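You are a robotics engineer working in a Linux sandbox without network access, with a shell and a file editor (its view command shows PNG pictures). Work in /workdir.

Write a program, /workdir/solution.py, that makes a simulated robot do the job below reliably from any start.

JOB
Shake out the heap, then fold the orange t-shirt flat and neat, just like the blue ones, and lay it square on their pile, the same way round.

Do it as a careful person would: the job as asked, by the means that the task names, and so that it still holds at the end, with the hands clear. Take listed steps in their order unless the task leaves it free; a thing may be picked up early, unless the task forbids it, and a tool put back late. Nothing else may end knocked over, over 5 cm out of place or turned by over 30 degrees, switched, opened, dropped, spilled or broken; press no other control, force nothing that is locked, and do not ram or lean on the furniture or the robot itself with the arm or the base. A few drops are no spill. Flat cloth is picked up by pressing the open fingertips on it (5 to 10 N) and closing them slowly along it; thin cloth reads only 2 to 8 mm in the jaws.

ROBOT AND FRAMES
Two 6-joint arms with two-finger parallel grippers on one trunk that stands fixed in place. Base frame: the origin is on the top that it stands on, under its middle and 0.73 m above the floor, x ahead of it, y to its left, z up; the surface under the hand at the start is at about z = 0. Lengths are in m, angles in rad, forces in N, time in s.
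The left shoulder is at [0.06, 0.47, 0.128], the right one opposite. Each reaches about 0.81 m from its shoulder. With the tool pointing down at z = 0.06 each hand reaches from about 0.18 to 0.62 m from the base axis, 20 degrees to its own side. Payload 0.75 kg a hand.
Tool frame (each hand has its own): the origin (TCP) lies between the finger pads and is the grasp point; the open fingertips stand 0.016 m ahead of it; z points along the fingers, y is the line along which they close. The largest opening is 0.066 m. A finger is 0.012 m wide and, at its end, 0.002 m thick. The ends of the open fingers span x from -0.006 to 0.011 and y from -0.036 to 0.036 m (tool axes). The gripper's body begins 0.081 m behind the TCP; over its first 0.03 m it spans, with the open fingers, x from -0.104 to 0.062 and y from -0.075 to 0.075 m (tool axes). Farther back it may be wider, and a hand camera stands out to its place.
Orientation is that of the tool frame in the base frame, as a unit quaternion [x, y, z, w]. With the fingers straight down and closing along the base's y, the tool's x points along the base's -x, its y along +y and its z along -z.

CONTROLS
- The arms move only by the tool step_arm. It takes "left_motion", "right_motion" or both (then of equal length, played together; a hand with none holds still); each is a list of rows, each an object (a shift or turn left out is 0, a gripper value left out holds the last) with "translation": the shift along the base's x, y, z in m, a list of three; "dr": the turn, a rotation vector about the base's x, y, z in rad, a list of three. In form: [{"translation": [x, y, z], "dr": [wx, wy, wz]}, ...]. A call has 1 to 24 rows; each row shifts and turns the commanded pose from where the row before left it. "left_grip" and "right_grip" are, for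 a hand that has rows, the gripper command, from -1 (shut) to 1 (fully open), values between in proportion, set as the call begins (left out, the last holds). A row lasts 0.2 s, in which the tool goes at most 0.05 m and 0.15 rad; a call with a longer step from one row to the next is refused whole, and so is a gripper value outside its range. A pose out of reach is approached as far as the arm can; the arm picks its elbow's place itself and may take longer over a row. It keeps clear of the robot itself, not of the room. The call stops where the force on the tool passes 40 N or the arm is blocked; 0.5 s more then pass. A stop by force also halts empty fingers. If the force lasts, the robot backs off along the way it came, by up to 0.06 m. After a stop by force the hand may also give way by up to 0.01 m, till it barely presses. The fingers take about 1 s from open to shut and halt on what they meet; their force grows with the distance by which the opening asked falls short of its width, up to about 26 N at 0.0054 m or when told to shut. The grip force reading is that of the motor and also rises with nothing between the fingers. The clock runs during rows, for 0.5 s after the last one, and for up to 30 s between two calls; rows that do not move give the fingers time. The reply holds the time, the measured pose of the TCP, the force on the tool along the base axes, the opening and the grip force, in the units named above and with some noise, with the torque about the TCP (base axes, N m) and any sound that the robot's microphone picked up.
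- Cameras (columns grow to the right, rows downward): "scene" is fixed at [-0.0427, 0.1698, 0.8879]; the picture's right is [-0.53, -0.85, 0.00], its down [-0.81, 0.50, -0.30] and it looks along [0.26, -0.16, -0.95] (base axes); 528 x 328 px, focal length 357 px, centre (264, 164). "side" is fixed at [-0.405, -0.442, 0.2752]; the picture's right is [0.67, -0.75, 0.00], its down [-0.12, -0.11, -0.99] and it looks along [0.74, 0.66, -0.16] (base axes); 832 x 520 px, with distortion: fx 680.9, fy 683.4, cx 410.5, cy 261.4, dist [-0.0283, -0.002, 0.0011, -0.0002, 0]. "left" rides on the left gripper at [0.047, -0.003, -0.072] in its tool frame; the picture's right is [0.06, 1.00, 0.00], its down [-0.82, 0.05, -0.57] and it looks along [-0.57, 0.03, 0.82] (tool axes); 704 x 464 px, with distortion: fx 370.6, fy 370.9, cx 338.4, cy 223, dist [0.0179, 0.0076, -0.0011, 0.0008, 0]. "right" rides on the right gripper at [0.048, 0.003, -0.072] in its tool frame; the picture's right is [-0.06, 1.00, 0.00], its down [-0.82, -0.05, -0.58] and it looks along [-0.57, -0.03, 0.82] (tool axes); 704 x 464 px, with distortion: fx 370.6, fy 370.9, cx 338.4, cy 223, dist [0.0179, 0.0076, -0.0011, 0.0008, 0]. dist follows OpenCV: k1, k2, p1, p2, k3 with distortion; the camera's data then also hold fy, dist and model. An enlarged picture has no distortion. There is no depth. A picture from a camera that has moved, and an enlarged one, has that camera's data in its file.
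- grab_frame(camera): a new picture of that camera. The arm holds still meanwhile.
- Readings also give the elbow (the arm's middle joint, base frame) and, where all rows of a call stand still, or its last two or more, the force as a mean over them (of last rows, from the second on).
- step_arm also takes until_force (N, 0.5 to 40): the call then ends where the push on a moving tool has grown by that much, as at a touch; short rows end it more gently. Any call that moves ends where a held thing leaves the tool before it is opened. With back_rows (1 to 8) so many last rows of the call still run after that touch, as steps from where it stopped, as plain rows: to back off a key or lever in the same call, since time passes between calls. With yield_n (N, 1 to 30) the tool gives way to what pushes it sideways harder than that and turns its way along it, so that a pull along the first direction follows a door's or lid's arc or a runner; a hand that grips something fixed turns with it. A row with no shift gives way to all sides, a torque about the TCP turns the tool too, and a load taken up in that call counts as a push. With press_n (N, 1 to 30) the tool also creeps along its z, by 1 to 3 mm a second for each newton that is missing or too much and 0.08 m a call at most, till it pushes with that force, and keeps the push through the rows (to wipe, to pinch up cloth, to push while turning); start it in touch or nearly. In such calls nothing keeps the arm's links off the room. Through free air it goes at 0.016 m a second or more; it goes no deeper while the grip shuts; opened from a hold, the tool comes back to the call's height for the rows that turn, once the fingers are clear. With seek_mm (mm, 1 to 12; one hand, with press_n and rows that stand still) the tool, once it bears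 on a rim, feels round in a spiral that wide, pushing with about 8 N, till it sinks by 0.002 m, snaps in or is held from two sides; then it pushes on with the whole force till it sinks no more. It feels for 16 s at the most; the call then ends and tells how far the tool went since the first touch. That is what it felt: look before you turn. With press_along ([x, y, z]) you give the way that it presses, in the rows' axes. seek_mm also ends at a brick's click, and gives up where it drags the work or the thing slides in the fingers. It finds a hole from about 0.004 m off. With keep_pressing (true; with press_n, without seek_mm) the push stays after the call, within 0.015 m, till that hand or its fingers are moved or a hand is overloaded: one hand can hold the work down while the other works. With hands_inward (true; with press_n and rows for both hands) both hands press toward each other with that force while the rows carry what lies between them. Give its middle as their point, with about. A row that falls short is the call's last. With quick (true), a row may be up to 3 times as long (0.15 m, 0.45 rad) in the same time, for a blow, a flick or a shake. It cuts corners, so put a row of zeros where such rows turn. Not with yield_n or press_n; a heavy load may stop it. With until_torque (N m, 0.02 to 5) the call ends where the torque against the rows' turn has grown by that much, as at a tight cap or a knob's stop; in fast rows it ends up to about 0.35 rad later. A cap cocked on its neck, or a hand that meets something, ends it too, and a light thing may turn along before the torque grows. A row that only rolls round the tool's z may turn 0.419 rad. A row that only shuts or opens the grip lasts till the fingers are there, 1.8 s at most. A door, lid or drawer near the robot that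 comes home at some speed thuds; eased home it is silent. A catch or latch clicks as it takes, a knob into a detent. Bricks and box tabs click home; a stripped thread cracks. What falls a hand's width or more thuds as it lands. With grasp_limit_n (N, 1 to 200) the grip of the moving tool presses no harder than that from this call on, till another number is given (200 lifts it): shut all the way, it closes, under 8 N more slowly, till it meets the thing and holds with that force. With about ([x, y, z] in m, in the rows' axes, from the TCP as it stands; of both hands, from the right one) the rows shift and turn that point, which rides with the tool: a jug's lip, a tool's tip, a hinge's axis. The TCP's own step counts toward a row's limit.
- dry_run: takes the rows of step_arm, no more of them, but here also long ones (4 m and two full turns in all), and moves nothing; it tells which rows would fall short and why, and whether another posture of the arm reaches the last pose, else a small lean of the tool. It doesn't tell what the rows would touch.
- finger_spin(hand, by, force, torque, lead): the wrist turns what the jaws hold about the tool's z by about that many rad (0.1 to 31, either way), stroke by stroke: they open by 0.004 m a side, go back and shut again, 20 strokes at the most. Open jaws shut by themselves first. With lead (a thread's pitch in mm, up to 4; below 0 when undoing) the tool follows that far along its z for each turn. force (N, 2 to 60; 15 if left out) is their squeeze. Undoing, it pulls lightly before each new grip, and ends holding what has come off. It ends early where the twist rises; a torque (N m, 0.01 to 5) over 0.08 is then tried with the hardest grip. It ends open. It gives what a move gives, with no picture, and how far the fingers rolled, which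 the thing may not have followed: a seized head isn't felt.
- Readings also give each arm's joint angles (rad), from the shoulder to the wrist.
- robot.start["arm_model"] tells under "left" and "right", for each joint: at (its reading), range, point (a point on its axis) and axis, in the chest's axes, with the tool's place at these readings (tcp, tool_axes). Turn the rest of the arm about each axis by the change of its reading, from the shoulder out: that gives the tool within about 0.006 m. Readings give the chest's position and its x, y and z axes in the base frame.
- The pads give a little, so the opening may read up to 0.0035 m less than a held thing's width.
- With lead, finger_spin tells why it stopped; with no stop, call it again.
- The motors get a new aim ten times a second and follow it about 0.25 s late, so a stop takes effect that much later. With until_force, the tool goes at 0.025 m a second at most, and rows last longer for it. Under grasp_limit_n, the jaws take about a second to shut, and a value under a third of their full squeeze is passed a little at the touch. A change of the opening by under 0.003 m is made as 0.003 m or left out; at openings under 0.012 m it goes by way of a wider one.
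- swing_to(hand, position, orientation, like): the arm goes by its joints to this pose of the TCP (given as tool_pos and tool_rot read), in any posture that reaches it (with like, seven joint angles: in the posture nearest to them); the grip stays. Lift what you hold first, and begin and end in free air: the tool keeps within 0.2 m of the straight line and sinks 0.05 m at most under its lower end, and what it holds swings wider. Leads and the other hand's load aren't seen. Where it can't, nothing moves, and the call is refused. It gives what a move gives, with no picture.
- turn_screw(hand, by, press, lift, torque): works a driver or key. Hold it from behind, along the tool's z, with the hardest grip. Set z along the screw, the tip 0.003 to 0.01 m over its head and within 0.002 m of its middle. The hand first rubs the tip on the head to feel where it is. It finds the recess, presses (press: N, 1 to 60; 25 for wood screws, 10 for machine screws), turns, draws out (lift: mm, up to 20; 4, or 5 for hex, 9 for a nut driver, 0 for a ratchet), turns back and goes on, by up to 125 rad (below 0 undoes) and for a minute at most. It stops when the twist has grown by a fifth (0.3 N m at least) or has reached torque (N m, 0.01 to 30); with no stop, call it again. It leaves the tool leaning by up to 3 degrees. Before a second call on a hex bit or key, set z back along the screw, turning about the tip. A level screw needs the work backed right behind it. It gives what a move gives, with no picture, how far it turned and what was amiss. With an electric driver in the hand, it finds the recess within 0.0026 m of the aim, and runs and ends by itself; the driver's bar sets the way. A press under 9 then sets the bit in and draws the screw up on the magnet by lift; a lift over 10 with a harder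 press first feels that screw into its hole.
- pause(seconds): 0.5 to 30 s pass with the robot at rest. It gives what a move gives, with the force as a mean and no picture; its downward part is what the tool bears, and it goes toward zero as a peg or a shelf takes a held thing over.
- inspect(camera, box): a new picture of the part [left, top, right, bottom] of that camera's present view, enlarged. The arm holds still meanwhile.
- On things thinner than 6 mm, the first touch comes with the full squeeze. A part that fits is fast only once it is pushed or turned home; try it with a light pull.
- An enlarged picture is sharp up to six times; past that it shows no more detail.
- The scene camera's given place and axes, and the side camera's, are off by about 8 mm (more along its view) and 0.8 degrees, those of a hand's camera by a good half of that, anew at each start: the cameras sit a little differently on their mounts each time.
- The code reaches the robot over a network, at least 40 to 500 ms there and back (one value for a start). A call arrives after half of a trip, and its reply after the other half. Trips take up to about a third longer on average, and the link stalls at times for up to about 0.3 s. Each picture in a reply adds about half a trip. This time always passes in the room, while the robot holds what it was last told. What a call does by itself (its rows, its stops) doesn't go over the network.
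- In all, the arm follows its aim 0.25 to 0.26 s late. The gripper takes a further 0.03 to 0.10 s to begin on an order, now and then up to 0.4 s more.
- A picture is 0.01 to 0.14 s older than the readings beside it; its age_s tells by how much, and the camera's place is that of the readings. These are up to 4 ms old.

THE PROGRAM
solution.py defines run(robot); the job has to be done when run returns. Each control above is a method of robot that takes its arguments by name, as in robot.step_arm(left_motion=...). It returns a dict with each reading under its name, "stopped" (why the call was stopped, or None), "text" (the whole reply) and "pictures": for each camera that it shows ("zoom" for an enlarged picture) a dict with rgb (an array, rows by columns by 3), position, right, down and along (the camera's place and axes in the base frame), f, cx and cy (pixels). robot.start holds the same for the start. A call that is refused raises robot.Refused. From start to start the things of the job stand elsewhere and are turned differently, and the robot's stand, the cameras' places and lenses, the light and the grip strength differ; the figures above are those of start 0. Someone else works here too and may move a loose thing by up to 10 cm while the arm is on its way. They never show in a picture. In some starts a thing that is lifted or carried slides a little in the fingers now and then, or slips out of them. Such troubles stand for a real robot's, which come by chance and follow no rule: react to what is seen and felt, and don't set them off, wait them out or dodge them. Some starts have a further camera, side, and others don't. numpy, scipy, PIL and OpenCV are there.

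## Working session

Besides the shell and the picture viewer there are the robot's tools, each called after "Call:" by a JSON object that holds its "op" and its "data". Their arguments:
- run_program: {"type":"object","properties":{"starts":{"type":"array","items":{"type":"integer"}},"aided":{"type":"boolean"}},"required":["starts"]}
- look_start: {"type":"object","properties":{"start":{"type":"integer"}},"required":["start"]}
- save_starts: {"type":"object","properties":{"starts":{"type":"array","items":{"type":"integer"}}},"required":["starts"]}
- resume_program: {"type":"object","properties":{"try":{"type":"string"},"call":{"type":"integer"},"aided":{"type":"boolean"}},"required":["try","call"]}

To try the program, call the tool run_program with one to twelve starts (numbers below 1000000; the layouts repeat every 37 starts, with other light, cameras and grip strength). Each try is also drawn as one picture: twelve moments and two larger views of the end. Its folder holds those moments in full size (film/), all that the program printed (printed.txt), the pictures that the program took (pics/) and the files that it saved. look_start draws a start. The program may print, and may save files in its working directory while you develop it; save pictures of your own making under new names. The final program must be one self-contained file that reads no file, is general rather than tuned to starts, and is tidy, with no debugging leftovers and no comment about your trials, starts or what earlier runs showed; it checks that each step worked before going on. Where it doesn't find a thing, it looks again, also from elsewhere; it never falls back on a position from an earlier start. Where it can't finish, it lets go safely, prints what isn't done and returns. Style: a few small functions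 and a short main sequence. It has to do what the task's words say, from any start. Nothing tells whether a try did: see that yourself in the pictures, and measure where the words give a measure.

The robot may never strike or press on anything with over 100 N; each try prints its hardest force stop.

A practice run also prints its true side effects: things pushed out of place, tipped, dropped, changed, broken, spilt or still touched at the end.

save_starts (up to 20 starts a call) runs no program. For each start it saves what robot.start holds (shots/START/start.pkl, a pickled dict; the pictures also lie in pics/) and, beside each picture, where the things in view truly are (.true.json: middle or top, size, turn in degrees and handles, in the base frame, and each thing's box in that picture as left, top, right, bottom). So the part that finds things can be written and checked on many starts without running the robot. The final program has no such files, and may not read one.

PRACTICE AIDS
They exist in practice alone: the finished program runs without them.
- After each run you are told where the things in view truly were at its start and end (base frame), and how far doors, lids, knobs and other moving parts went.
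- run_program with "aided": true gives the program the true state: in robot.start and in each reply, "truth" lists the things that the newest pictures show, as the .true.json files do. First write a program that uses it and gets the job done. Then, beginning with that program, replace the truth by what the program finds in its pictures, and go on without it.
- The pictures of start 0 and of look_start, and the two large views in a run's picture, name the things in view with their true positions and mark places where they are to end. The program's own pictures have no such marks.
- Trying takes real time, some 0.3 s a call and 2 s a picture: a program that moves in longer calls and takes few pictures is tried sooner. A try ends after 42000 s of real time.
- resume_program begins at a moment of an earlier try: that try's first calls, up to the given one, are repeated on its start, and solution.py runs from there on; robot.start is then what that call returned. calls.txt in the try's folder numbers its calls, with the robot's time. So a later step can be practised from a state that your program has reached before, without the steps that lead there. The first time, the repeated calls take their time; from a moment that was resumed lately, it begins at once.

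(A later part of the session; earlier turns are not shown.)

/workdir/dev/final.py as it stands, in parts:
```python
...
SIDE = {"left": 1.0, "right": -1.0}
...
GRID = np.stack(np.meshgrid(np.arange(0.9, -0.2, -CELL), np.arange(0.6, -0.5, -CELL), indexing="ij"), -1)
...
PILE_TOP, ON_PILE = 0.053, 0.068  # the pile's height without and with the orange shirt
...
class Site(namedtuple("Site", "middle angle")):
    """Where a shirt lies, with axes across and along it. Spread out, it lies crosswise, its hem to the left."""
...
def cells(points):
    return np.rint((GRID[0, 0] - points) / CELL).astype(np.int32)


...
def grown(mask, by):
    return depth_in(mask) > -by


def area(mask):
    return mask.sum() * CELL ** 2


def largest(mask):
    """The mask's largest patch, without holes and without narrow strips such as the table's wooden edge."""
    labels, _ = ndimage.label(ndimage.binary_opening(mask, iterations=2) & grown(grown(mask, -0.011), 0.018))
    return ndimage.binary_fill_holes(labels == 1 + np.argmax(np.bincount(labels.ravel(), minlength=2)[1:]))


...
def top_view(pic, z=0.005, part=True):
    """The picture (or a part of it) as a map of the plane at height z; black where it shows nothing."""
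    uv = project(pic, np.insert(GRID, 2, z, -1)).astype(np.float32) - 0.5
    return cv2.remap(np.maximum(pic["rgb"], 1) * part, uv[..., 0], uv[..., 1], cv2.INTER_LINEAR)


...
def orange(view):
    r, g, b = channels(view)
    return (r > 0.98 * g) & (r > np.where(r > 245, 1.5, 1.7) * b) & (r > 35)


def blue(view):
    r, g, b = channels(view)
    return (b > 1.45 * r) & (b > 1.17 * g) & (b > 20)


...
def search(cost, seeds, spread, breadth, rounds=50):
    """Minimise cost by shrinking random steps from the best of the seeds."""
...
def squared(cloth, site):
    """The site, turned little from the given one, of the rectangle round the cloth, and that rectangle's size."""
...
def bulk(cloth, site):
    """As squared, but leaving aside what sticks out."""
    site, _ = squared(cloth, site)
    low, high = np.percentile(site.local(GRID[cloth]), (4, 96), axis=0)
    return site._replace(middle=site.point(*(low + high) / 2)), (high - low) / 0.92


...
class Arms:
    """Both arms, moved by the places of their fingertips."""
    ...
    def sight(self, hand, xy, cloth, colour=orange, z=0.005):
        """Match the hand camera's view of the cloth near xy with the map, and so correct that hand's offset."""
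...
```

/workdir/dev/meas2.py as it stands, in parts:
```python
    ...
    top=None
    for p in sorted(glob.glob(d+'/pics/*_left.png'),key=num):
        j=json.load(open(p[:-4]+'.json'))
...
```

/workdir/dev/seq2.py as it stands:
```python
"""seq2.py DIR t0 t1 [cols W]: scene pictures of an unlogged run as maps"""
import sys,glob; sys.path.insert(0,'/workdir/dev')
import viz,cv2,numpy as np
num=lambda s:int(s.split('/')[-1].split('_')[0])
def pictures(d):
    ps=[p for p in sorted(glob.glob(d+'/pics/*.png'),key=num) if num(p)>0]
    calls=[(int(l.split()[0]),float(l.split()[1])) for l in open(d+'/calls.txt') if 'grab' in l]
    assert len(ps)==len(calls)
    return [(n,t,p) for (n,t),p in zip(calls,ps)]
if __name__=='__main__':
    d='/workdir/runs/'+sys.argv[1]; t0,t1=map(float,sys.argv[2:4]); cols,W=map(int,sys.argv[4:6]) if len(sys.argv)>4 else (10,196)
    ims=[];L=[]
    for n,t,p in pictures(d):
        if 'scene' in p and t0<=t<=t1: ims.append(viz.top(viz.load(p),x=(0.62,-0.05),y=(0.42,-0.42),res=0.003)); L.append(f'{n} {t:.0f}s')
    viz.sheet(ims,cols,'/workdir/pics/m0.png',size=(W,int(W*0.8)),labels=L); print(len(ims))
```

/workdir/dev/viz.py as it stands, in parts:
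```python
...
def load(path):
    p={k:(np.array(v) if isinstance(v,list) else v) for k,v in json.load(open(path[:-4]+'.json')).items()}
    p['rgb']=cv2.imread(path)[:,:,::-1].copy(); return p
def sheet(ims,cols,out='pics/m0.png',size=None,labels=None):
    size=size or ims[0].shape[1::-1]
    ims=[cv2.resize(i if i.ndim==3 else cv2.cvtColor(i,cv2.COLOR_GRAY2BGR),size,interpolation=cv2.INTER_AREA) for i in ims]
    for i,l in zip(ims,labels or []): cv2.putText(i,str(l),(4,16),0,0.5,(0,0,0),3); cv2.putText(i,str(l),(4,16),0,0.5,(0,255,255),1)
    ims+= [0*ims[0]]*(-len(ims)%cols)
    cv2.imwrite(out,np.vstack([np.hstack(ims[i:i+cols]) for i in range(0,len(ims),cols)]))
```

View /workdir/pics/m0.png

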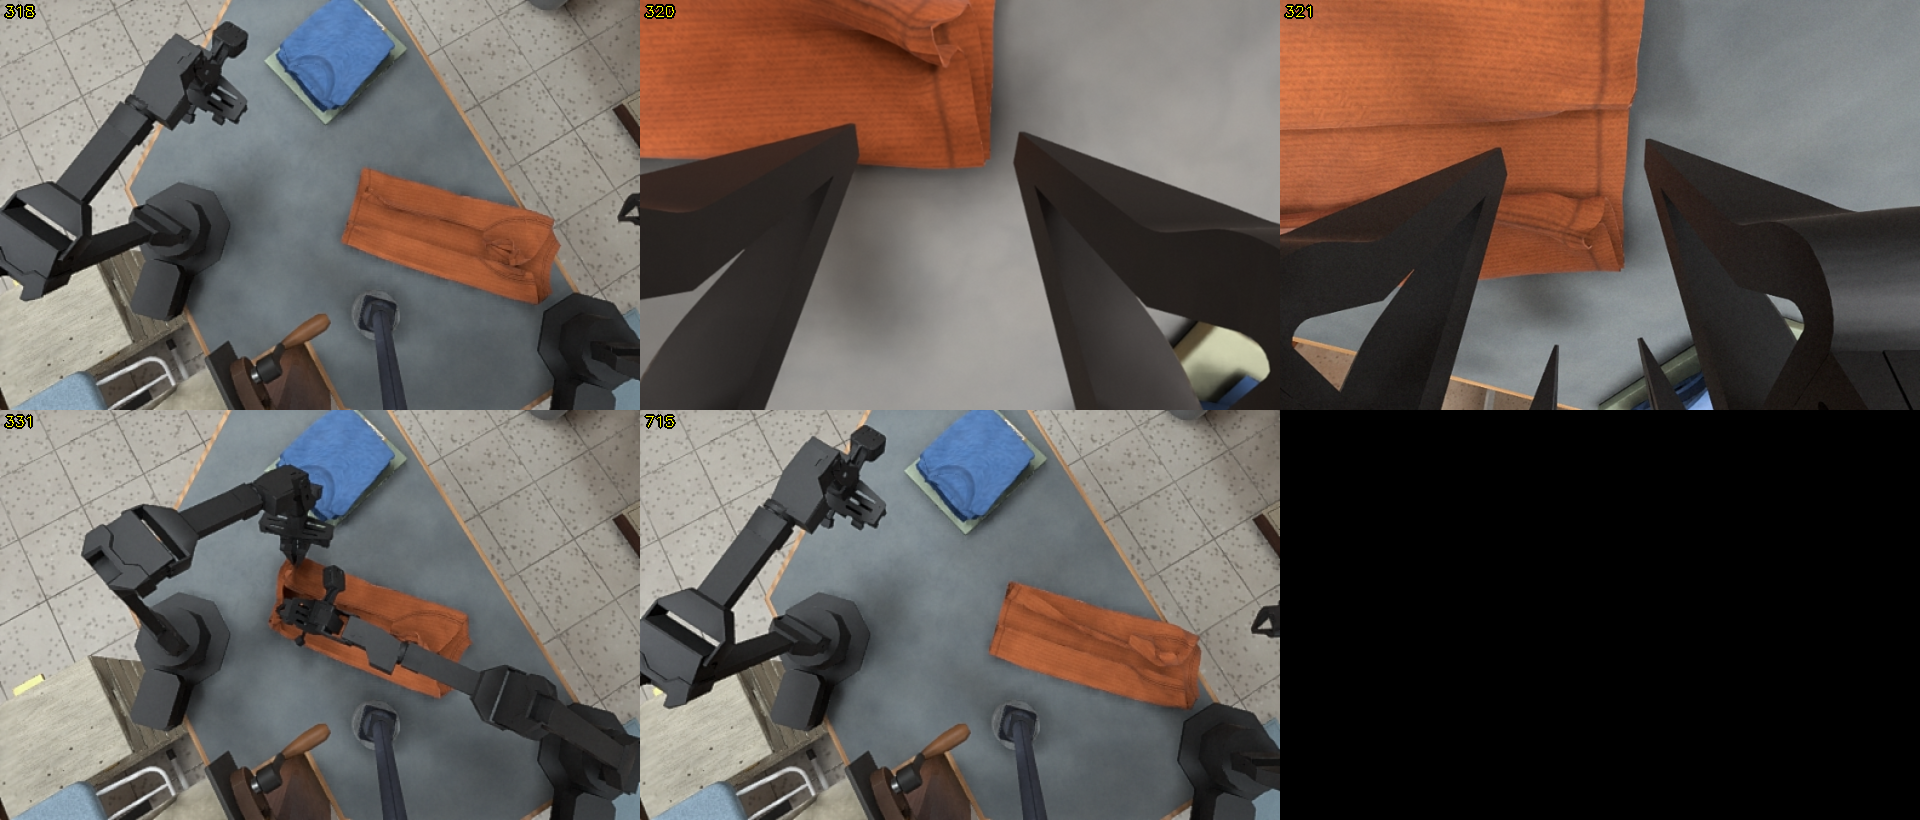

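```bash
cd /workdir && grep -n -A22 "^strip" runs/050_start300/log.txt | cut -c1-230 | grep -v TRUTH | head -30; grep -n "note(" dev/job_v23.py | cut -c1-170
```

```text
250:strip [ 0.22  -0.117] 0.08 [0.204 0.482] fill 0.9
251-106 step_arm left=9 right=9 left_grip=0.36 right_grip=0.36 quick=True w=2597 t=192.6 L[0.2933, 0.1273, 0.0902] F[1.8, -0.5, 4.3] q=0.7 n=0 g=0.0454 R[0.1149, 0.0875, 0.087] F[0.1, -13.0, -0.8] q=1.4 n=0 g=0.0446
253-107 grab_frame camera=left w=2597
255-sight left [0.27  0.104] [-0.006  0.012] 0.009
256-108 grab_frame camera=right w=2598
258-sight right [0.131 0.096] [-0.008  0.   ] 0.015
259-109 step_arm left=1 right=1 w=2599 t=193.9 L[0.2732, 0.1218, 0.0548] F[1.8, -1.3, 4.3] q=0.7 n=0 g=0.0454 R[0.118, 0.0922, 0.0505] F[-1.0, -6.0, 1.5] q=1.4 n=0 g=0.0446
261-110 step_arm left=7 right=7 press_n=6 w=2631 t=195.9 L[0.2716, 0.1213, 0.0143] F[4.0, -0.3, 15.9] q=0.7 n=2 g=0.0457 R[0.1186, 0.0953, 0.0162] F[0.0, -3.1, 11.1] q=1.4 n=2 g=0.045
263-111 step_arm left=5 right=5 left_grip=-1.0 right_grip=-1.0 press_n=6 w=2768 t=202.2 L[0.2707, 0.1198, 0.0135] F[0.1, 0.4, 9.8] q=0.7 n=33 g=0.0036 R[0.1191, 0.0955, 0.0161] F[-0.5, -11.6, 7.9] q=1.4 n=13 g=0.0067
265-   BLUE [[0.517, 0.188, 0.042], 50.0]
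266-112 step_arm left=8 right=8 w=2818 t=204.4 L[0.2557, 0.3013, 0.0713] F[8.0, -5.5, -3.7] q=0.3 n=33 g=0.0036 R[0.1062, 0.2561, 0.0596] F[0.7, -17.9, 2.0] q=1.6 n=11 g=0.0061
268-   BLUE [[0.517, 0.188, 0.043], 50.0]
269-113 step_arm left=2 right=2 w=2835 t=205.4 L[0.2541, 0.3025, 0.0722] F[3.5, -1.6, -5.5] q=0.3 n=33 g=0.0036 R[0.106, 0.2647, 0.0706] F[-0.8, -23.4, 0.4] q=1.6 n=11 g=0.0061
271-114 grab_frame camera=scene w=2838
--
702:strip [ 0.226 -0.114] 0.0 [0.21  0.482] fill 0.89
703-303 step_arm left=9 right=9 left_grip=0.36 right_grip=0.36 quick=True w=7391 t=508.8 L[0.3156, 0.1256, 0.0899] F[2.2, -1.7, 3.8] q=0.7 n=0 g=0.0446 R[0.1357, 0.0834, 0.0878] F[-0.8, -16.8, -2.4] q=1.5 n=0 g=0.0448
705-304 grab_frame camera=left w=7391
707-sight left [0.294 0.104] [-0.006  0.012] 0.005
708-305 grab_frame camera=right w=7392
710-sight right [0.15  0.096] [-0.008  0.   ] 0.007
711-306 step_arm left=1 right=1 w=7393 t=510.0 L[0.2945, 0.1192, 0.0551] F[1.7, -0.9, 2.9] q=0.6 n=0 g=0.0446 R[0.1363, 0.0898, 0.0521] F[0.1, 1.4, 2.8] q=1.5 n=0 g=0.0448
713-307 step_arm left=7 right=7 press_n=6 w=7425 t=512.0 L[0.2933, 0.1191, 0.0143] F[4.1, 1.3, 14.5] q=0.6 n=2 g=0.0452 R[0.1365, 0.092, 0.0168] F[-0.5, -5.7, 11.4] q=1.5 n=1 g=0.0452
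715-308 step_arm left=5 right=5 left_grip=-1.0 right_grip=-1.0 press_n=6 w=7492 t=514.6 L[0.2926, 0.1175, 0.0133] F[-0.9, 2.8, 9.8] q=0.6 n=28 g=0.0034 R[0.1368, 0.092, 0.0169] F[-0.7, -3.0, 8.2] q=1.5 n=21 g=0.0059
717-   BLUE [[0.517, 0.188, 0.042], 50.0]
718-309 step_arm left=8 right=8 w=7566 t=517.3 L[0.29, 0.2974, 0.0714] F[10.1, -4.8, -4.2] q=0.2 n=28 g=0.0034 R[0.1353, 0.2514, 0.0633] F[-0.8, -18.6, 1.3] q=1.6 n=33 g=0.0047
720-   BLUE [[0.517, 0.188, 0.043], 50.0]
721-310 step_arm left=2 right=2 w=7590 t=518.3 L[0.2894, 0.2999, 0.0721] F[0.0, -1.0, -4.9] q=0.2 n=28 g=0.0034 R[0.1358, 0.26, 0.0705] F[-0.9, -22.9, 0.0] q=1.6 n=33 g=0.0047
723-311 grab_frame camera=scene w=7593
45:def note(*a): pass
294:    note("site", p.round(3), round(_ * 1000, 1))
331:        note("turn", hand, self.turns[hand].round(3))
546:        note("sight", hand, xy.round(3), self.offset[hand].round(3), round(wrong[best], 3))
632:        note("tip", spot)
710:        note("end", hand, twisted, round(cost, 2), round(trouble, 3), spot.round(3))
730:    note("span", round(span, 3))
744:        note("fit", fit.round(3).tolist(), round(cost, 2), "area", round(area(cloth), 3), "flaw", round(flaw(cloth, hidden, fit, cost)[0], 2), "side", round(trouble, 
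759:    note("hold", False, round(pinched, 3))
774:        note("laid", fit.round(3).tolist(), round(cost, 2), "s", slant, "flaw", round(rumpled, 2), "astray", round(astray, 3), "print", shows_print(view, cloth), "apa
809:        note("crease", sign, round(line, 3), found and np.round(found, 3), {h: round(x, 3) for h, x in excess.items()})
825:        note("fit", fit.round(3).tolist(), round(cost, 2), "area", round(area(cloth), 3), "flaw", round(flaw(cloth, hidden, fit, cost)[0], 2), "far", round(trouble, 2
888:    note("strip", site.middle.round(3), round(site.angle, 3), size.round(3), "fill", round(area(cloth) / size.prod(), 2))
907:    note("way", (shoulder - holds["left"] - (0, 0.18)).round(3), round(wider, 3), round(sample(depth_in(view.any(2)), site.point(*shoulder)), 3))
939:            note("finger", h if z < 0.05 else h.upper()[0], len(finger), (tip - finger[np.argsort(finger @ ahead)[-10:]].mean(0)).round(3), arms.offset[h].round(3))
979:        note("packet", site.middle.round(3), round(site.angle, 3), size.round(3), "fill", round(area(cloth) / size.prod(), 2))
1017:    note("span", round(norm(arms.apart()), 3), round(drop, 3), round(uneven, 2))
1044:    note("short", round(norm(shortfall(*end)), 3))
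1090:            note("blue", seen.middle.round(3), size.round(3))
1094:                note("collar", [round(100 * seams[norm(GRID - way.point(0, 0.055), axis=2) < 0.03].mean(), 2) for way in ways])
1115:    note("pile", pile.middle.round(3), round(np.degrees(pile.angle), 1), "seen", seen.middle.round(3), round(seen.angle, 3))
1136:    note("neat", "out %.3f fill %.2f wr %.3f col %.3f mid %.3f" % (sticks_out, area(cloth) / size.prod(), chest, shoulders, off_middle))
1152:        note("result", seen.local(site.middle).round(3), round(turn, 3), size.round(3), "edge %.3f blue %.4f collar %.3f" % (off_edges, area(largest(blue(view))), co
1199:            note("SETBACK", setback)
```

```bash
cd /workdir && cat > /tmp/hem.py <<'EOF'
import glob,re,numpy as np
for f in sorted(glob.glob('/workdir/runs/04[5-9]*/log.txt')+glob.glob('/workdir/runs/050*/log.txt')):
    L=[l for l in open(f) if 'TRUTH' not in l and 'BLUE' not in l]
    for i,l in enumerate(L):
        if l.startswith('way '):
            g=lambda l,h:np.array(eval(re.search(' '+h+r'(\[.*?\])',l)[1]))
            try:
                a,b=L[i-2],L[i+1]
                print(f.split('/')[-2],'drawn dx,dy',(g(a,'L')-g(a,'R'))[:2].round(3),'Lx',g(a,'L')[0],'end',(g(b,'L')-g(b,'R'))[:2].round(3),'Lx',g(b,'L')[0],l.strip()[:30],b[b.find('!!'):][:100].strip())
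            except Exception as e: print(f,e)
EOF
python3 /tmp/hem.py | sort -k4 | awk 'NR<14||NR%8==0||/!!/'; cat > /tmp/off.py <<'EOF'
import sys; sys.path.insert(0,'/workdir/dev')
from seq2 import *
from final import *
import pickle,json
def tool(pic,h):
    A=np.array([pic['right'],pic['down'],pic['along']]).T
    s=SIDE[h]; T=np.array([[0.06*s,1,0],[-0.82,0.05*s,-0.57],[-0.57,0.03*s,0.82]]).T
    R=Rotation.from_matrix(A@np.linalg.inv(T)); return pic['position']-R.apply([0.047,-0.003*s,-0.088]),R
d='/workdir/runs/'+sys.argv[1]
for n,t,p in pictures(d):
    if not float(sys.argv[2])<t<float(sys.argv[3]): continue
    pic=viz.load(p); h=p.split('_')[-1][:-4]
    if h=='scene': cloth=largest(orange(top_view(pic))&(GRID[...,0]>0)); continue
    tip,R=tool(pic,h)
    if tip[2]>0.1: continue
    xy=(tip+0.05*R.apply([0,0,1]))[:2]
    a=Arms.__new__(Arms); a.offset={h:np.zeros(2)}; a.now={h+'_finger_gap':0.04}; a.frame=lambda h:pic; a.measured=lambda h:tip
    a.sight(h,xy,cloth); a.sight(h,xy-a.offset[h],cloth); print(n,t,h,'aimed',xy.round(3),'offset',a.offset[h].round(3),'x axis',R.apply([1,0,0]).round(1))
EOF
timeout 400 python3 /tmp/off.py 051_start846031 0 570
```

```text
047_start188 drawn dx,dy [ 0.13  -0.002] Lx 0.2842 end [ 0.1  -0.01] Lx 0.255 way [-0.019 -0.378] 0.031 
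046_start178 drawn dx,dy [ 0.133 -0.006] Lx 0.3135 end [0.109 0.   ] Lx 0.2613 way [-0.   -0.37] 0.019 
049_start269 drawn dx,dy [ 0.136 -0.005] Lx 0.2754 end [ 0.107 -0.01 ] Lx 0.2454 way [-0.029 -0.382] 0.022 0.34 
050_start316 drawn dx,dy [ 0.136 -0.015] Lx 0.3295 end [ 0.117 -0.013] Lx 0.2748 way [-0.001 -0.376] 0.012 0.21 
050_start306 drawn dx,dy [ 0.138 -0.012] Lx 0.3391 end [ 0.115 -0.029] Lx 0.2329 way [-0.051 -0.38 ] 0.01 0.313 
050_start316 drawn dx,dy [ 0.143 -0.012] Lx 0.2987 end [ 0.114 -0.023] Lx 0.2524 way [-0.033 -0.376] 0.03 0.238 
046_start153 drawn dx,dy [ 0.144 -0.011] Lx 0.2963 end [ 0.108 -0.022] Lx 0.2346 way [-0.03  -0.386] 0.029 
046_start169 drawn dx,dy [ 0.151 -0.016] Lx 0.2929 end [ 0.144 -0.034] Lx 0.2348 way [-0.034 -0.357] 0.003 
047_start191 drawn dx,dy [ 0.153 -0.001] Lx 0.258 end [ 0.126 -0.005] Lx 0.263 way [-0.005 -0.369] 0.033 
049_start270 drawn dx,dy [ 0.155 -0.002] Lx 0.3094 end [ 0.13 -0.01] Lx 0.2589 way [-0.027 -0.365] 0.013 0.45 
049_start285 drawn dx,dy [ 0.156 -0.029] Lx 0.3115 end [ 0.129 -0.025] Lx 0.2963 way [-0.007 -0.366] 0.056 0.40 
045_start144 drawn dx,dy [-0.134 -0.011] Lx 0.1663 end [-0.121 -0.005] Lx 0.1325 way [ 0.003 -0.364] -0.006 
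046_start161 drawn dx,dy [-0.138  0.01 ] Lx 0.1389 end [-0.126  0.022] Lx 0.1503 way [ 0.006 -0.366] 0.012 
045_start138 drawn dx,dy [-0.144  0.036] Lx 0.1208 end [-0.119  0.028] Lx 0.1346 way [-0.026 -0.381] 0.025 
046_start148 drawn dx,dy [-0.15   0.056] Lx 0.045 end [-0.151  0.066] Lx 0.134 way [ 0.022 -0.378] 0.009 !! the left forearm leant on something, up to 10 N
047_start219 drawn dx,dy [0.113 0.054] Lx 0.1844 end [0.118 0.058] Lx 0.2695 way [ 0.012 -0.369] 0.025 
050_start315 drawn dx,dy [0.144 0.069] Lx 0.2177 end [0.147 0.056] Lx 0.2465 way [-0.033 -0.39 ] 0.024 0.41 
045_start142 drawn dx,dy [0.149 0.081] Lx 0.1876 end [0.136 0.063] Lx 0.26 way [ 0.012 -0.392] 0.015 !! the right forearm leant on something, up to 7 N
050_start310 drawn dx,dy [0.151 0.008] Lx 0.2711 end [ 0.117 -0.001] Lx 0.2576 way [-0.023 -0.374] 0.06 0.071 
046_start165 drawn dx,dy [0.154 0.043] Lx 0.2284 end [0.124 0.044] Lx 0.2553 way [-0.002 -0.365] 0.029 
048_start245 drawn dx,dy [0.159 0.005] Lx 0.2731 end [ 0.147 -0.003] Lx 0.2627 way [-0.018 -0.376] -0.011 
046_start182 drawn dx,dy [0.164 0.03 ] Lx 0.274 end [0.123 0.025] Lx 0.2559 way [-0.023 -0.369] 0.054 
15 24.4 right aimed [0.224 0.023] offset [0.01  0.028] x axis [-0.3 -0.9 -0. ]
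22 41.7 left aimed [0.261 0.019] offset [-0.002 -0.012] x axis [-0.4  0.9 -0. ]
35 68.0 left aimed [0.372 0.153] offset [-0.002 -0.012] x axis [-0.7  0.7 -0. ]
42 81.1 right aimed [ 0.156 -0.068] offset [0.008 0.028] x axis [-0.2 -1.  -0. ]
55 103.1 right aimed [ 0.188 -0.136] offset [-0.01   0.012] x axis [-0.4 -0.9 -0. ]
63 121.3 left aimed [0.256 0.1  ] offset [ 0.    -0.012] x axis [-0.5  0.9 -0. ]
75 143.1 left aimed [0.116 0.275] offset [-0.01  -0.008] x axis [-0.6  0.8 -0. ]
76 143.3 right aimed [0.335 0.021] offset [-0.002  0.   ] x axis [ 0.6 -0.8 -0. ]
89 165.8 left aimed [0.306 0.267] offset [ 0.002 -0.01 ] x axis [-0.3  1.  -0. ]
90 166.0 right aimed [ 0.429 -0.083] offset [0.014 0.024] x axis [ 0.3 -1.  -0. ]
113 201.1 left aimed [0.325 0.253] offset [ 0.002 -0.01 ] x axis [-0.5  0.9 -0. ]
114 201.3 right aimed [ 0.486 -0.035] offset [0.022 0.018] x axis [-0.7 -0.7 -0.2]
128 228.9 left aimed [0.306 0.075] offset [ 0.004 -0.016] x axis [-0.9  0.1  0.4]
129 229.1 right aimed [0.178 0.099] offset [-0.004  0.022] x axis [-1.   0.1 -0.1]
235 402.4 left aimed [0.17 0.06] offset [-0.012 -0.014] x axis [-0.3  1.  -0. ]
242 415.0 right aimed [ 0.14 -0.08] offset [0.008 0.026] x axis [-0.2 -1.  -0. ]
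254 440.7 left aimed [0.112 0.246] offset [-0.012 -0.01 ] x axis [-0.8  0.6 -0. ]
255 440.9 right aimed [0.423 0.059] offset [0.018 0.024] x axis [-0.5 -0.8 -0.3]
268 463.8 left aimed [0.237 0.275] offset [ 0.   -0.01] x axis [-0.4  0.9 -0. ]
269 464.0 right aimed [ 0.405 -0.048] offset [0.002 0.008] x axis [ 0.4 -0.9 -0. ]
275 471.8 right aimed [ 0.393 -0.058] offset [0.    0.004] x axis [ 0.4 -0.9  0. ]
281 479.4 right aimed [ 0.387 -0.059] offset [0.004 0.01 ] x axis [ 0.4 -0.9  0. ]
302 514.5 left aimed [0.271 0.256] offset [ 0.002 -0.012] x axis [-0.5  0.8 -0. ]
303 514.7 right aimed [ 0.472 -0.029] offset [0.024 0.02 ] x axis [-0.7 -0.7 -0.2]
320 546.0 left aimed [0.274 0.071] offset [ 0.004 -0.016] x axis [-0.9  0.   0.4]
321 546.2 right aimed [0.164 0.105] offset [0.    0.022] x axis [-1.   0.  -0.1]
```

```bash
cd /workdir && cat > /tmp/strips.py <<'EOF'
import sys; sys.path.insert(0,'/workdir/dev')
from seq2 import *
from final import *
ims=[];L=[]
for d in sorted(glob.glob('/workdir/runs/051*')):
    P=[x for x in pictures(d) if 'scene' in x[2]]
    v=top_view(viz.load(P[0][2])); heap=largest(orange(v)&(GRID[...,0]>=-0.03)); clutter=grown(orange(v)&~grown(heap,0.016),0.004); last=-9
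    for n,t,p in P:
        pic=viz.load(p); v=top_view(pic); c=largest(orange(v)&~clutter)
        if not 0.04<area(c)<0.115: continue
        if area(c)>0.075 and GRID[c].mean(0)[1]>-0.085: continue
        s,size=squared(c,Site(np.array([0.2,-0.1]),0.04 if area(c)>0.075 else 1.8)); fill=area(c)/size.prod()
        if fill>0.76 and t-last>4 and (size[1]>0.43 or size[1]<0.3 and min(size)>0.18):
            print(d.split('start')[1],n,t,s.middle.round(3),round(s.angle,2),size.round(3),round(fill,2))
            if size[1]>0.43:
                im=v[:,:,::-1].copy(); im[c&~ndimage.binary_erosion(c)]=(255,255,0); i,j=cells(s.middle); ims.append(im[i-70:i+70,j-140:j+140]); L.append(f"{d.split('start')[1]} {n} {size.round(3)}")
        last=t
viz.sheet(ims,5,'/workdir/pics/m0.png',size=(392,196),labels=L)
EOF
timeout 550 python3 /tmp/strips.py
```

```text
114595 157 296.2 [ 0.202 -0.136] 0.05 [0.204 0.49 ] 0.9
114595 182 334.0 [ 0.193 -0.066] 1.49 [0.248 0.206] 0.88
114595 188 345.4 [ 0.236 -0.07 ] 1.65 [0.211 0.251] 0.89
114595 198 358.1 [ 0.234 -0.068] 1.68 [0.211 0.248] 0.88
114595 231 420.8 [0.588 0.231] 2.23 [0.262 0.226] 0.86
114595 407 736.3 [ 0.199 -0.131] 0.01 [0.198 0.49 ] 0.91
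114595 431 772.3 [ 0.193 -0.071] 1.41 [0.236 0.203] 0.92
114595 437 784.0 [ 0.239 -0.072] 1.71 [0.21  0.241] 0.89
114595 446 795.6 [ 0.238 -0.072] 1.71 [0.21  0.239] 0.86
114595 458 815.4 [ 0.237 -0.073] 1.71 [0.21  0.237] 0.89
114595 466 827.1 [ 0.238 -0.073] 1.7 [0.211 0.239] 0.85
114595 479 848.0 [ 0.238 -0.074] 1.7 [0.212 0.239] 0.88
114595 617 1093.0 [ 0.209 -0.12 ] 0.1 [0.21  0.494] 0.89
114595 642 1132.0 [ 0.181 -0.063] 1.53 [0.26  0.211] 0.9
114595 648 1143.3 [ 0.234 -0.059] 1.6 [0.214 0.258] 0.9
114595 654 1151.8 [ 0.236 -0.058] 1.67 [0.216 0.259] 0.9
114595 663 1163.4 [ 0.236 -0.059] 1.67 [0.215 0.258] 0.87
15223 202 387.4 [ 0.202 -0.141] 0.14 [0.198 0.492] 0.88
15223 226 423.8 [ 0.181 -0.08 ] 1.8 [0.258 0.202] 0.88
15223 232 434.6 [ 0.235 -0.063] 1.36 [0.203 0.255] 0.89
15223 238 443.6 [ 0.237 -0.054] 1.77 [0.205 0.257] 0.88
15223 243 449.8 [ 0.236 -0.053] 1.79 [0.207 0.256] 0.77
15223 248 456.6 [ 0.236 -0.052] 1.8 [0.205 0.256] 0.87
15223 271 507.4 [0.548 0.241] 2.12 [0.272 0.21 ] 0.82
15223 275 512.9 [0.548 0.241] 2.12 [0.272 0.21 ] 0.82
15223 279 518.7 [0.548 0.241] 2.12 [0.272 0.21 ] 0.82
15223 345 639.1 [ 0.212 -0.137] 0.09 [0.207 0.496] 0.87
15223 369 675.5 [ 0.191 -0.072] 1.66 [0.249 0.212] 0.88
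15223 375 686.7 [ 0.222 -0.074] 1.64 [0.208 0.25 ] 0.9
15223 381 695.4 [ 0.231 -0.07 ] 1.74 [0.209 0.25 ] 0.9
15223 386 701.6 [ 0.231 -0.069] 1.76 [0.213 0.248] 0.78
15223 391 708.4 [ 0.231 -0.069] 1.76 [0.21  0.249] 0.88
193409 13 28.7 [ 0.228 -0.101] 1.63 [0.349 0.203] 0.77
193409 104 229.4 [ 0.22  -0.132] -0.04 [0.206 0.496] 0.89
193409 128 278.1 [ 0.246 -0.055] 1.48 [0.252 0.215] 0.9
193409 134 292.1 [ 0.26  -0.056] 1.56 [0.211 0.254] 0.9
193409 140 303.3 [ 0.256 -0.048] 1.74 [0.211 0.256] 0.9
193409 145 311.8 [ 0.255 -0.049] 1.77 [0.215 0.252] 0.8
193409 150 320.9 [ 0.255 -0.048] 1.72 [0.213 0.255] 0.89
339146 148 284.6 [ 0.182 -0.121] -0.07 [0.194 0.483] 0.87
339146 174 326.7 [ 0.172 -0.035] 1.53 [0.245 0.191] 0.9
339146 180 338.8 [ 0.179 -0.122] 1.82 [0.188 0.248] 0.9
339146 371 703.5 [ 0.2   -0.107] -0.01 [0.198 0.482] 0.87
339146 397 744.8 [ 0.162 -0.006] 1.57 [0.246 0.214] 0.85
339146 403 756.9 [ 0.183 -0.123] 1.8 [0.214 0.248] 0.85
339146 407 762.5 [ 0.182 -0.129] 1.72 [0.2   0.247] 0.85
339146 412 769.5 [ 0.183 -0.122] 1.79 [0.216 0.248] 0.84
339146 443 836.7 [0.516 0.206] 2.49 [0.246 0.244] 0.86
339146 447 842.7 [0.516 0.207] 2.5 [0.246 0.244] 0.86
339146 451 848.7 [0.516 0.206] 2.49 [0.246 0.244] 0.86
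339146 554 1053.5 [ 0.184 -0.12 ] -0.04 [0.198 0.478] 0.9
339146 578 1089.9 [ 0.153 -0.033] 1.42 [0.259 0.203] 0.89
339146 584 1102.4 [ 0.183 -0.13 ] 1.83 [0.203 0.262] 0.88
339146 588 1108.1 [ 0.183 -0.13 ] 1.84 [0.203 0.262] 0.82
339146 593 1115.3 [ 0.183 -0.131] 1.83 [0.201 0.261] 0.86
419131 218 381.4 [ 0.191 -0.132] -0.08 [0.201 0.498] 0.91
419131 244 416.5 [ 0.198 -0.061] 1.44 [0.247 0.206] 0.92
419131 250 428.1 [ 0.234 -0.055] 1.67 [0.206 0.249] 0.91
419131 255 434.0 [ 0.232 -0.056] 1.64 [0.211 0.244] 0.8
419131 260 440.8 [ 0.234 -0.056] 1.67 [0.209 0.249] 0.89
426810 160 321.6 [ 0.2   -0.085] 1.52 [0.422 0.201] 0.81
426810 188 370.3 [ 0.198 -0.051] 1.49 [0.244 0.203] 0.9
426810 194 383.4 [ 0.227 -0.068] 1.57 [0.202 0.244] 0.89
426810 203 400.2 [ 0.225 -0.058] 1.77 [0.203 0.246] 0.9
426810 207 406.6 [ 0.225 -0.058] 1.74 [0.206 0.244] 0.82
426810 212 414.4 [ 0.225 -0.057] 1.77 [0.202 0.245] 0.89
487593 119 264.4 [ 0.193 -0.12 ] 0.0 [0.216 0.49 ] 0.91
487593 144 314.7 [ 0.184 -0.048] 1.48 [0.248 0.239] 0.87
487593 150 328.6 [ 0.234 -0.045] 1.73 [0.234 0.249] 0.87
487593 155 337.1 [ 0.233 -0.044] 1.74 [0.234 0.247] 0.81
487593 160 346.0 [ 0.234 -0.044] 1.74 [0.233 0.25 ] 0.86
487593 183 403.4 [0.563 0.278] 2.35 [0.251 0.271] 0.85
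487593 249 558.8 [ 0.199 -0.115] 0.08 [0.207 0.495] 0.87
487593 275 609.0 [ 0.192 -0.05 ] 1.66 [0.252 0.21 ] 0.9
487593 281 622.9 [ 0.231 -0.029] 1.71 [0.21  0.252] 0.89
487593 286 631.1 [ 0.229 -0.027] 1.67 [0.209 0.25 ] 0.83
487593 291 639.9 [ 0.231 -0.026] 1.72 [0.207 0.253] 0.88
657118 118 218.9 [ 0.209 -0.125] 0.05 [0.192 0.493] 0.9
657118 143 259.5 [ 0.214 -0.048] 1.64 [0.251 0.196] 0.89
657118 149 271.4 [ 0.233 -0.057] 1.67 [0.195 0.251] 0.89
657118 159 285.4 [ 0.233 -0.057] 1.67 [0.195 0.251] 0.88
657118 183 336.8 [0.589 0.234] 2.45 [0.267 0.205] 0.79
657118 187 342.9 [0.589 0.234] 2.46 [0.266 0.206] 0.79
657118 191 349.0 [0.589 0.235] 2.44 [0.267 0.204] 0.79
657118 292 550.4 [ 0.21  -0.116] -0.02 [0.188 0.489] 0.89
657118 424 809.5 [ 0.215 -0.118] 0.01 [0.205 0.489] 0.88
657118 451 849.0 [ 0.203 -0.038] 1.49 [0.253 0.206] 0.91
657118 457 861.2 [ 0.237 -0.047] 1.58 [0.208 0.253] 0.9
657118 463 870.5 [ 0.231 -0.054] 1.76 [0.211 0.255] 0.88
657118 467 876.3 [ 0.229 -0.055] 1.77 [0.21 0.25] 0.78
657118 472 883.6 [ 0.231 -0.055] 1.79 [0.21  0.255] 0.87
657118 650 1236.8 [ 0.217 -0.112] 0.02 [0.207 0.492] 0.87
657118 677 1275.8 [ 0.228 -0.049] 1.36 [0.257 0.214] 0.89
657118 683 1288.2 [ 0.25  -0.053] 1.47 [0.218 0.257] 0.87
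657118 689 1297.7 [ 0.235 -0.051] 1.74 [0.217 0.257] 0.88
657118 693 1303.4 [ 0.233 -0.053] 1.77 [0.216 0.252] 0.77
657118 698 1310.9 [ 0.236 -0.053] 1.76 [0.216 0.258] 0.86
688015 157 333.5 [ 0.211 -0.124] 0.11 [0.202 0.487] 0.89
688015 167 353.9 [0.2   0.043] 1.72 [0.397 0.201] 0.8
688015 182 380.2 [ 0.212 -0.058] 1.77 [0.252 0.209] 0.88
688015 188 393.3 [ 0.177 -0.168] 1.87 [0.213 0.255] 0.88
688015 197 407.9 [ 0.177 -0.168] 1.89 [0.213 0.254] 0.85
84446 244 456.3 [ 0.211 -0.138] -0.02 [0.202 0.497] 0.89
84446 273 493.8 [ 0.174 -0.064] 1.46 [0.261 0.204] 0.89
84446 279 505.3 [ 0.207 -0.127] 1.65 [0.205 0.262] 0.89
84446 285 513.6 [ 0.204 -0.14 ] 1.72 [0.207 0.262] 0.89
84446 291 521.7 [ 0.205 -0.143] 1.82 [0.207 0.262] 0.89
84446 296 528.4 [ 0.205 -0.144] 1.82 [0.209 0.262] 0.8
84446 301 534.9 [ 0.205 -0.142] 1.84 [0.206 0.263] 0.87
846031 13 22.1 [ 0.211 -0.111] 1.36 [0.319 0.187] 0.77
846031 20 39.2 [ 0.223 -0.168] 1.6 [0.398 0.193] 0.76
846031 126 226.2 [ 0.215 -0.133] -0.08 [0.205 0.481] 0.88
846031 154 267.0 [ 0.228 -0.062] 1.4 [0.254 0.214] 0.89
846031 160 278.7 [ 0.211 -0.108] 1.11 [0.212 0.245] 0.86
846031 166 287.5 [ 0.212 -0.1  ] 1.36 [0.214 0.247] 0.86
846031 172 296.1 [ 0.213 -0.098] 1.46 [0.215 0.251] 0.85
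846031 183 310.4 [ 0.214 -0.101] 1.48 [0.218 0.252] 0.82
846031 214 368.7 [0.592 0.227] 1.05 [0.241 0.248] 0.83
846031 218 374.2 [0.592 0.228] 1.06 [0.241 0.247] 0.83
846031 222 379.7 [0.593 0.229] 1.08 [0.242 0.246] 0.83
846031 318 543.4 [ 0.207 -0.134] -0.02 [0.205 0.484] 0.87
846031 715 1235.7 [ 0.206 -0.148] 0.0 [0.186 0.482] 0.89
973076 139 245.3 [ 0.213 -0.132] -0.02 [0.206 0.488] 0.9
973076 163 279.8 [ 0.215 -0.058] 1.54 [0.266 0.211] 0.91
973076 169 291.2 [ 0.265 -0.058] 1.57 [0.21  0.272] 0.88
973076 175 300.0 [ 0.262 -0.059] 1.75 [0.208 0.274] 0.89
973076 179 305.3 [ 0.259 -0.061] 1.72 [0.213 0.266] 0.78
973076 184 312.3 [ 0.261 -0.06 ] 1.71 [0.214 0.271] 0.85
```

View /workdir/pics/m0.png

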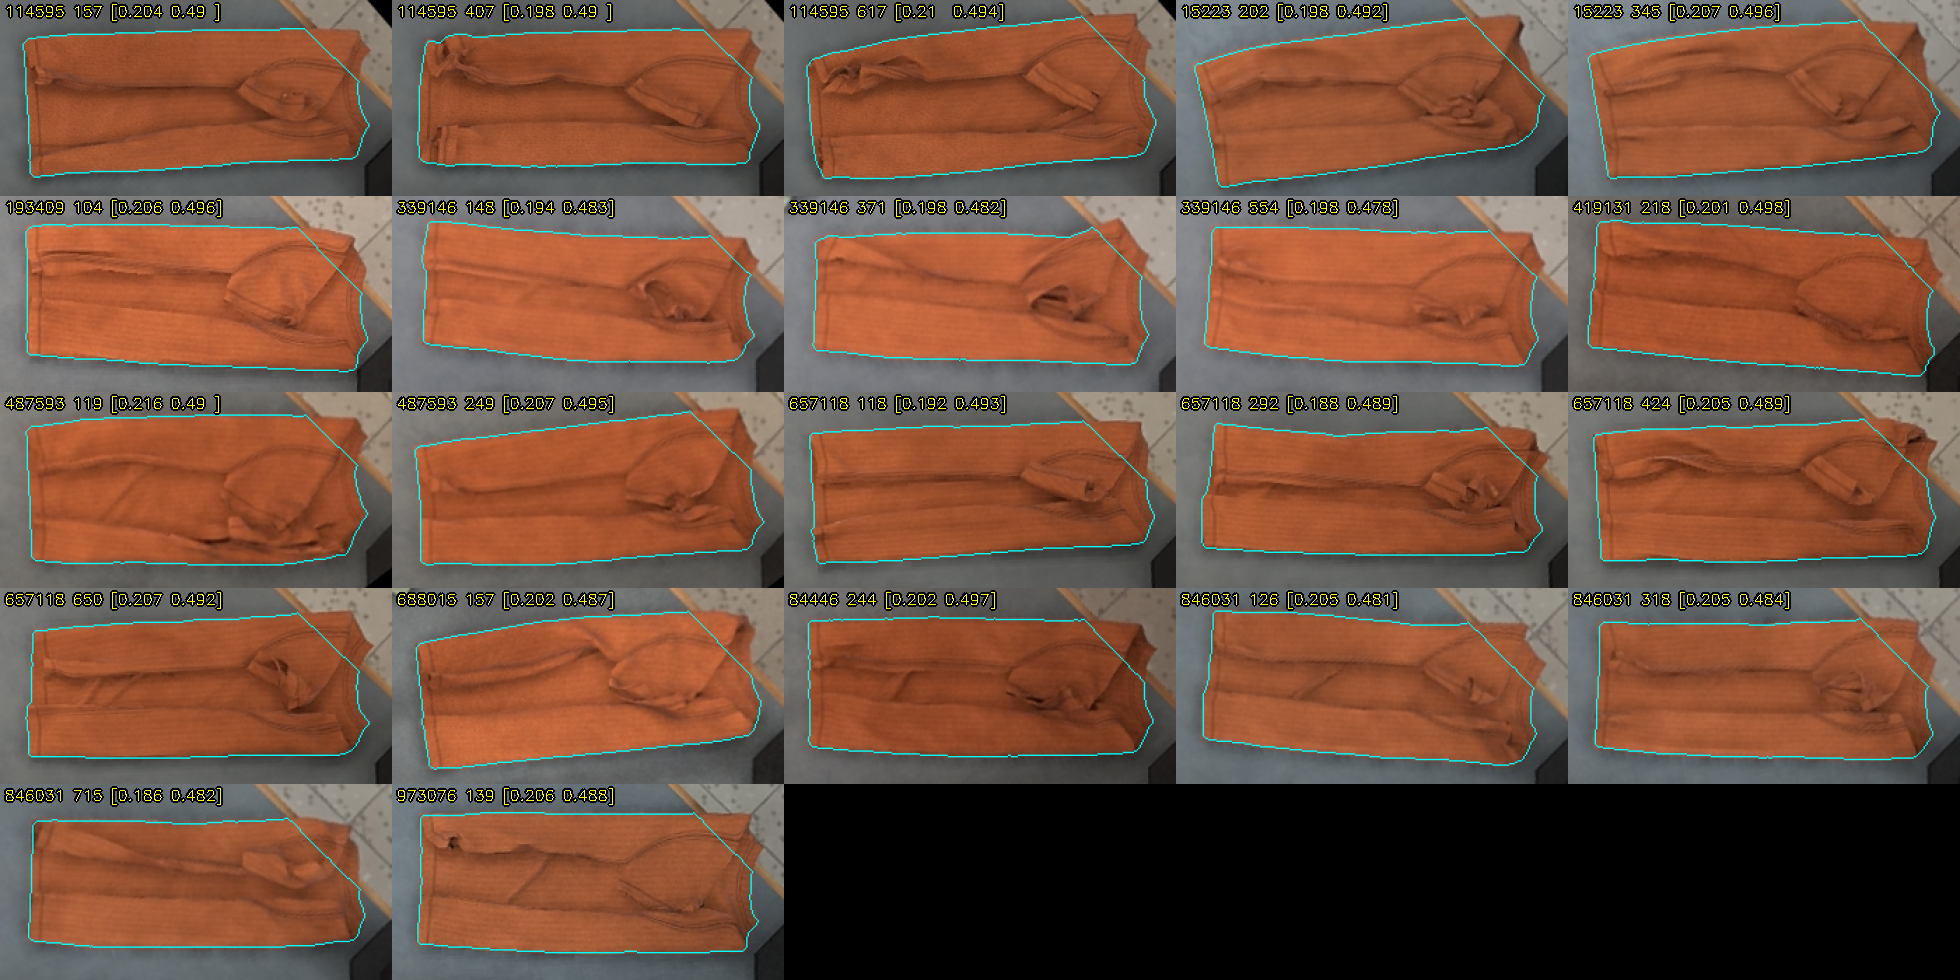

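```bash
cd /workdir && grep -h "CREASE =\|CREASE, FAR_CREASE" dev/job_v1[6-9]*.py dev/job_v2[0-3]*.py; for r in 047 048 049 050; do echo $r $(grep -h "^strip" runs/$r*/log.txt | sed 's/.*\] [-0-9.]* \[\([0-9.]*\) .*/\1/' | sort | tr '\n' ' '); done; grep -h TRUTH runs/050_start300/log.txt | tail -1
cat > /tmp/col.py <<'EOF'
import sys,glob,pickle,json; sys.path.insert(0,'/workdir/dev')
import viz
from final import *
num=lambda s:int(s.split('/')[-1].split('_')[0])
out=[]
for d in sorted(glob.glob('/workdir/keep/04[89]_*')+glob.glob('/workdir/keep/05*')):
    top=None
    for p in sorted(glob.glob(d+'/*_left.png'),key=num):
        j=json.load(open(p[:-4]+'.json'))
        if j['position'][2]<0.4 or j['along'][2]>-0.9 or j['position'][0]<0.35: continue
        pic=viz.load(p); t=largest(blue(top_view(pic,PILE_TOP-0.005)))
        if area(t)>0.035: top=t; bs,bsize=bulk(top,Site(GRID[top].mean(0),0.7)); k=0; continue
        view=top_view(pic,ON_PILE); cloth=grown(grown(largest(orange(view)),0.06),-0.06)
        if top is None or area(cloth)<0.02: continue
        out.append((d.split('/')[-1].replace('start','')+'#%d'%num(p),p,tuple(bs),bsize,k)); k+=1
pickle.dump(out,open('/tmp/insp.pkl','wb')); print(len(out))
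EOF
timeout 500 python3 /tmp/col.py
```

```text
NEAR_CREASE, FAR_CREASE, PILE_TOP, ON_PILE, RUN_UP = 0.096, 0.103, 0.053, 0.068, 0.34
NEAR_CREASE, FAR_CREASE, PILE_TOP, ON_PILE, RUN_UP = 0.093, 0.101, 0.053, 0.068, 0.34
047 0.204 0.206 0.208 0.208 0.21 0.211 0.212 0.214 0.215 0.217 0.229
048 0.208 0.21 0.212 0.218 0.225 0.225 0.226 0.229
049 0.197 0.198 0.199 0.204 0.206 0.207 0.208 0.21 0.211 0.211 0.213 0.213 0.214 0.216 0.218 0.219
050 0.203 0.204 0.204 0.204 0.205 0.206 0.207 0.208 0.208 0.209 0.209 0.21 0.212 0.219 0.221 0.224
   TRUTH {"centre": [0.524, 0.193, 0.071], "corners": [[0.384, 0.178, 0.071], [0.519, 0.051, 0.072], [0.66, 0.192, 0.075], [0.516, 0.348, 0.072]], "top_z": 0.103, "own_corners": [[0.437, 0.234, 0.061], [0.49, 0.302, 0.058], [0.536, 0.187, 0.058], [0.458, 0.171, 0.078]], "lies_open": 0.27, "neck": [0.452, 0.282, 0.056]}
79
```

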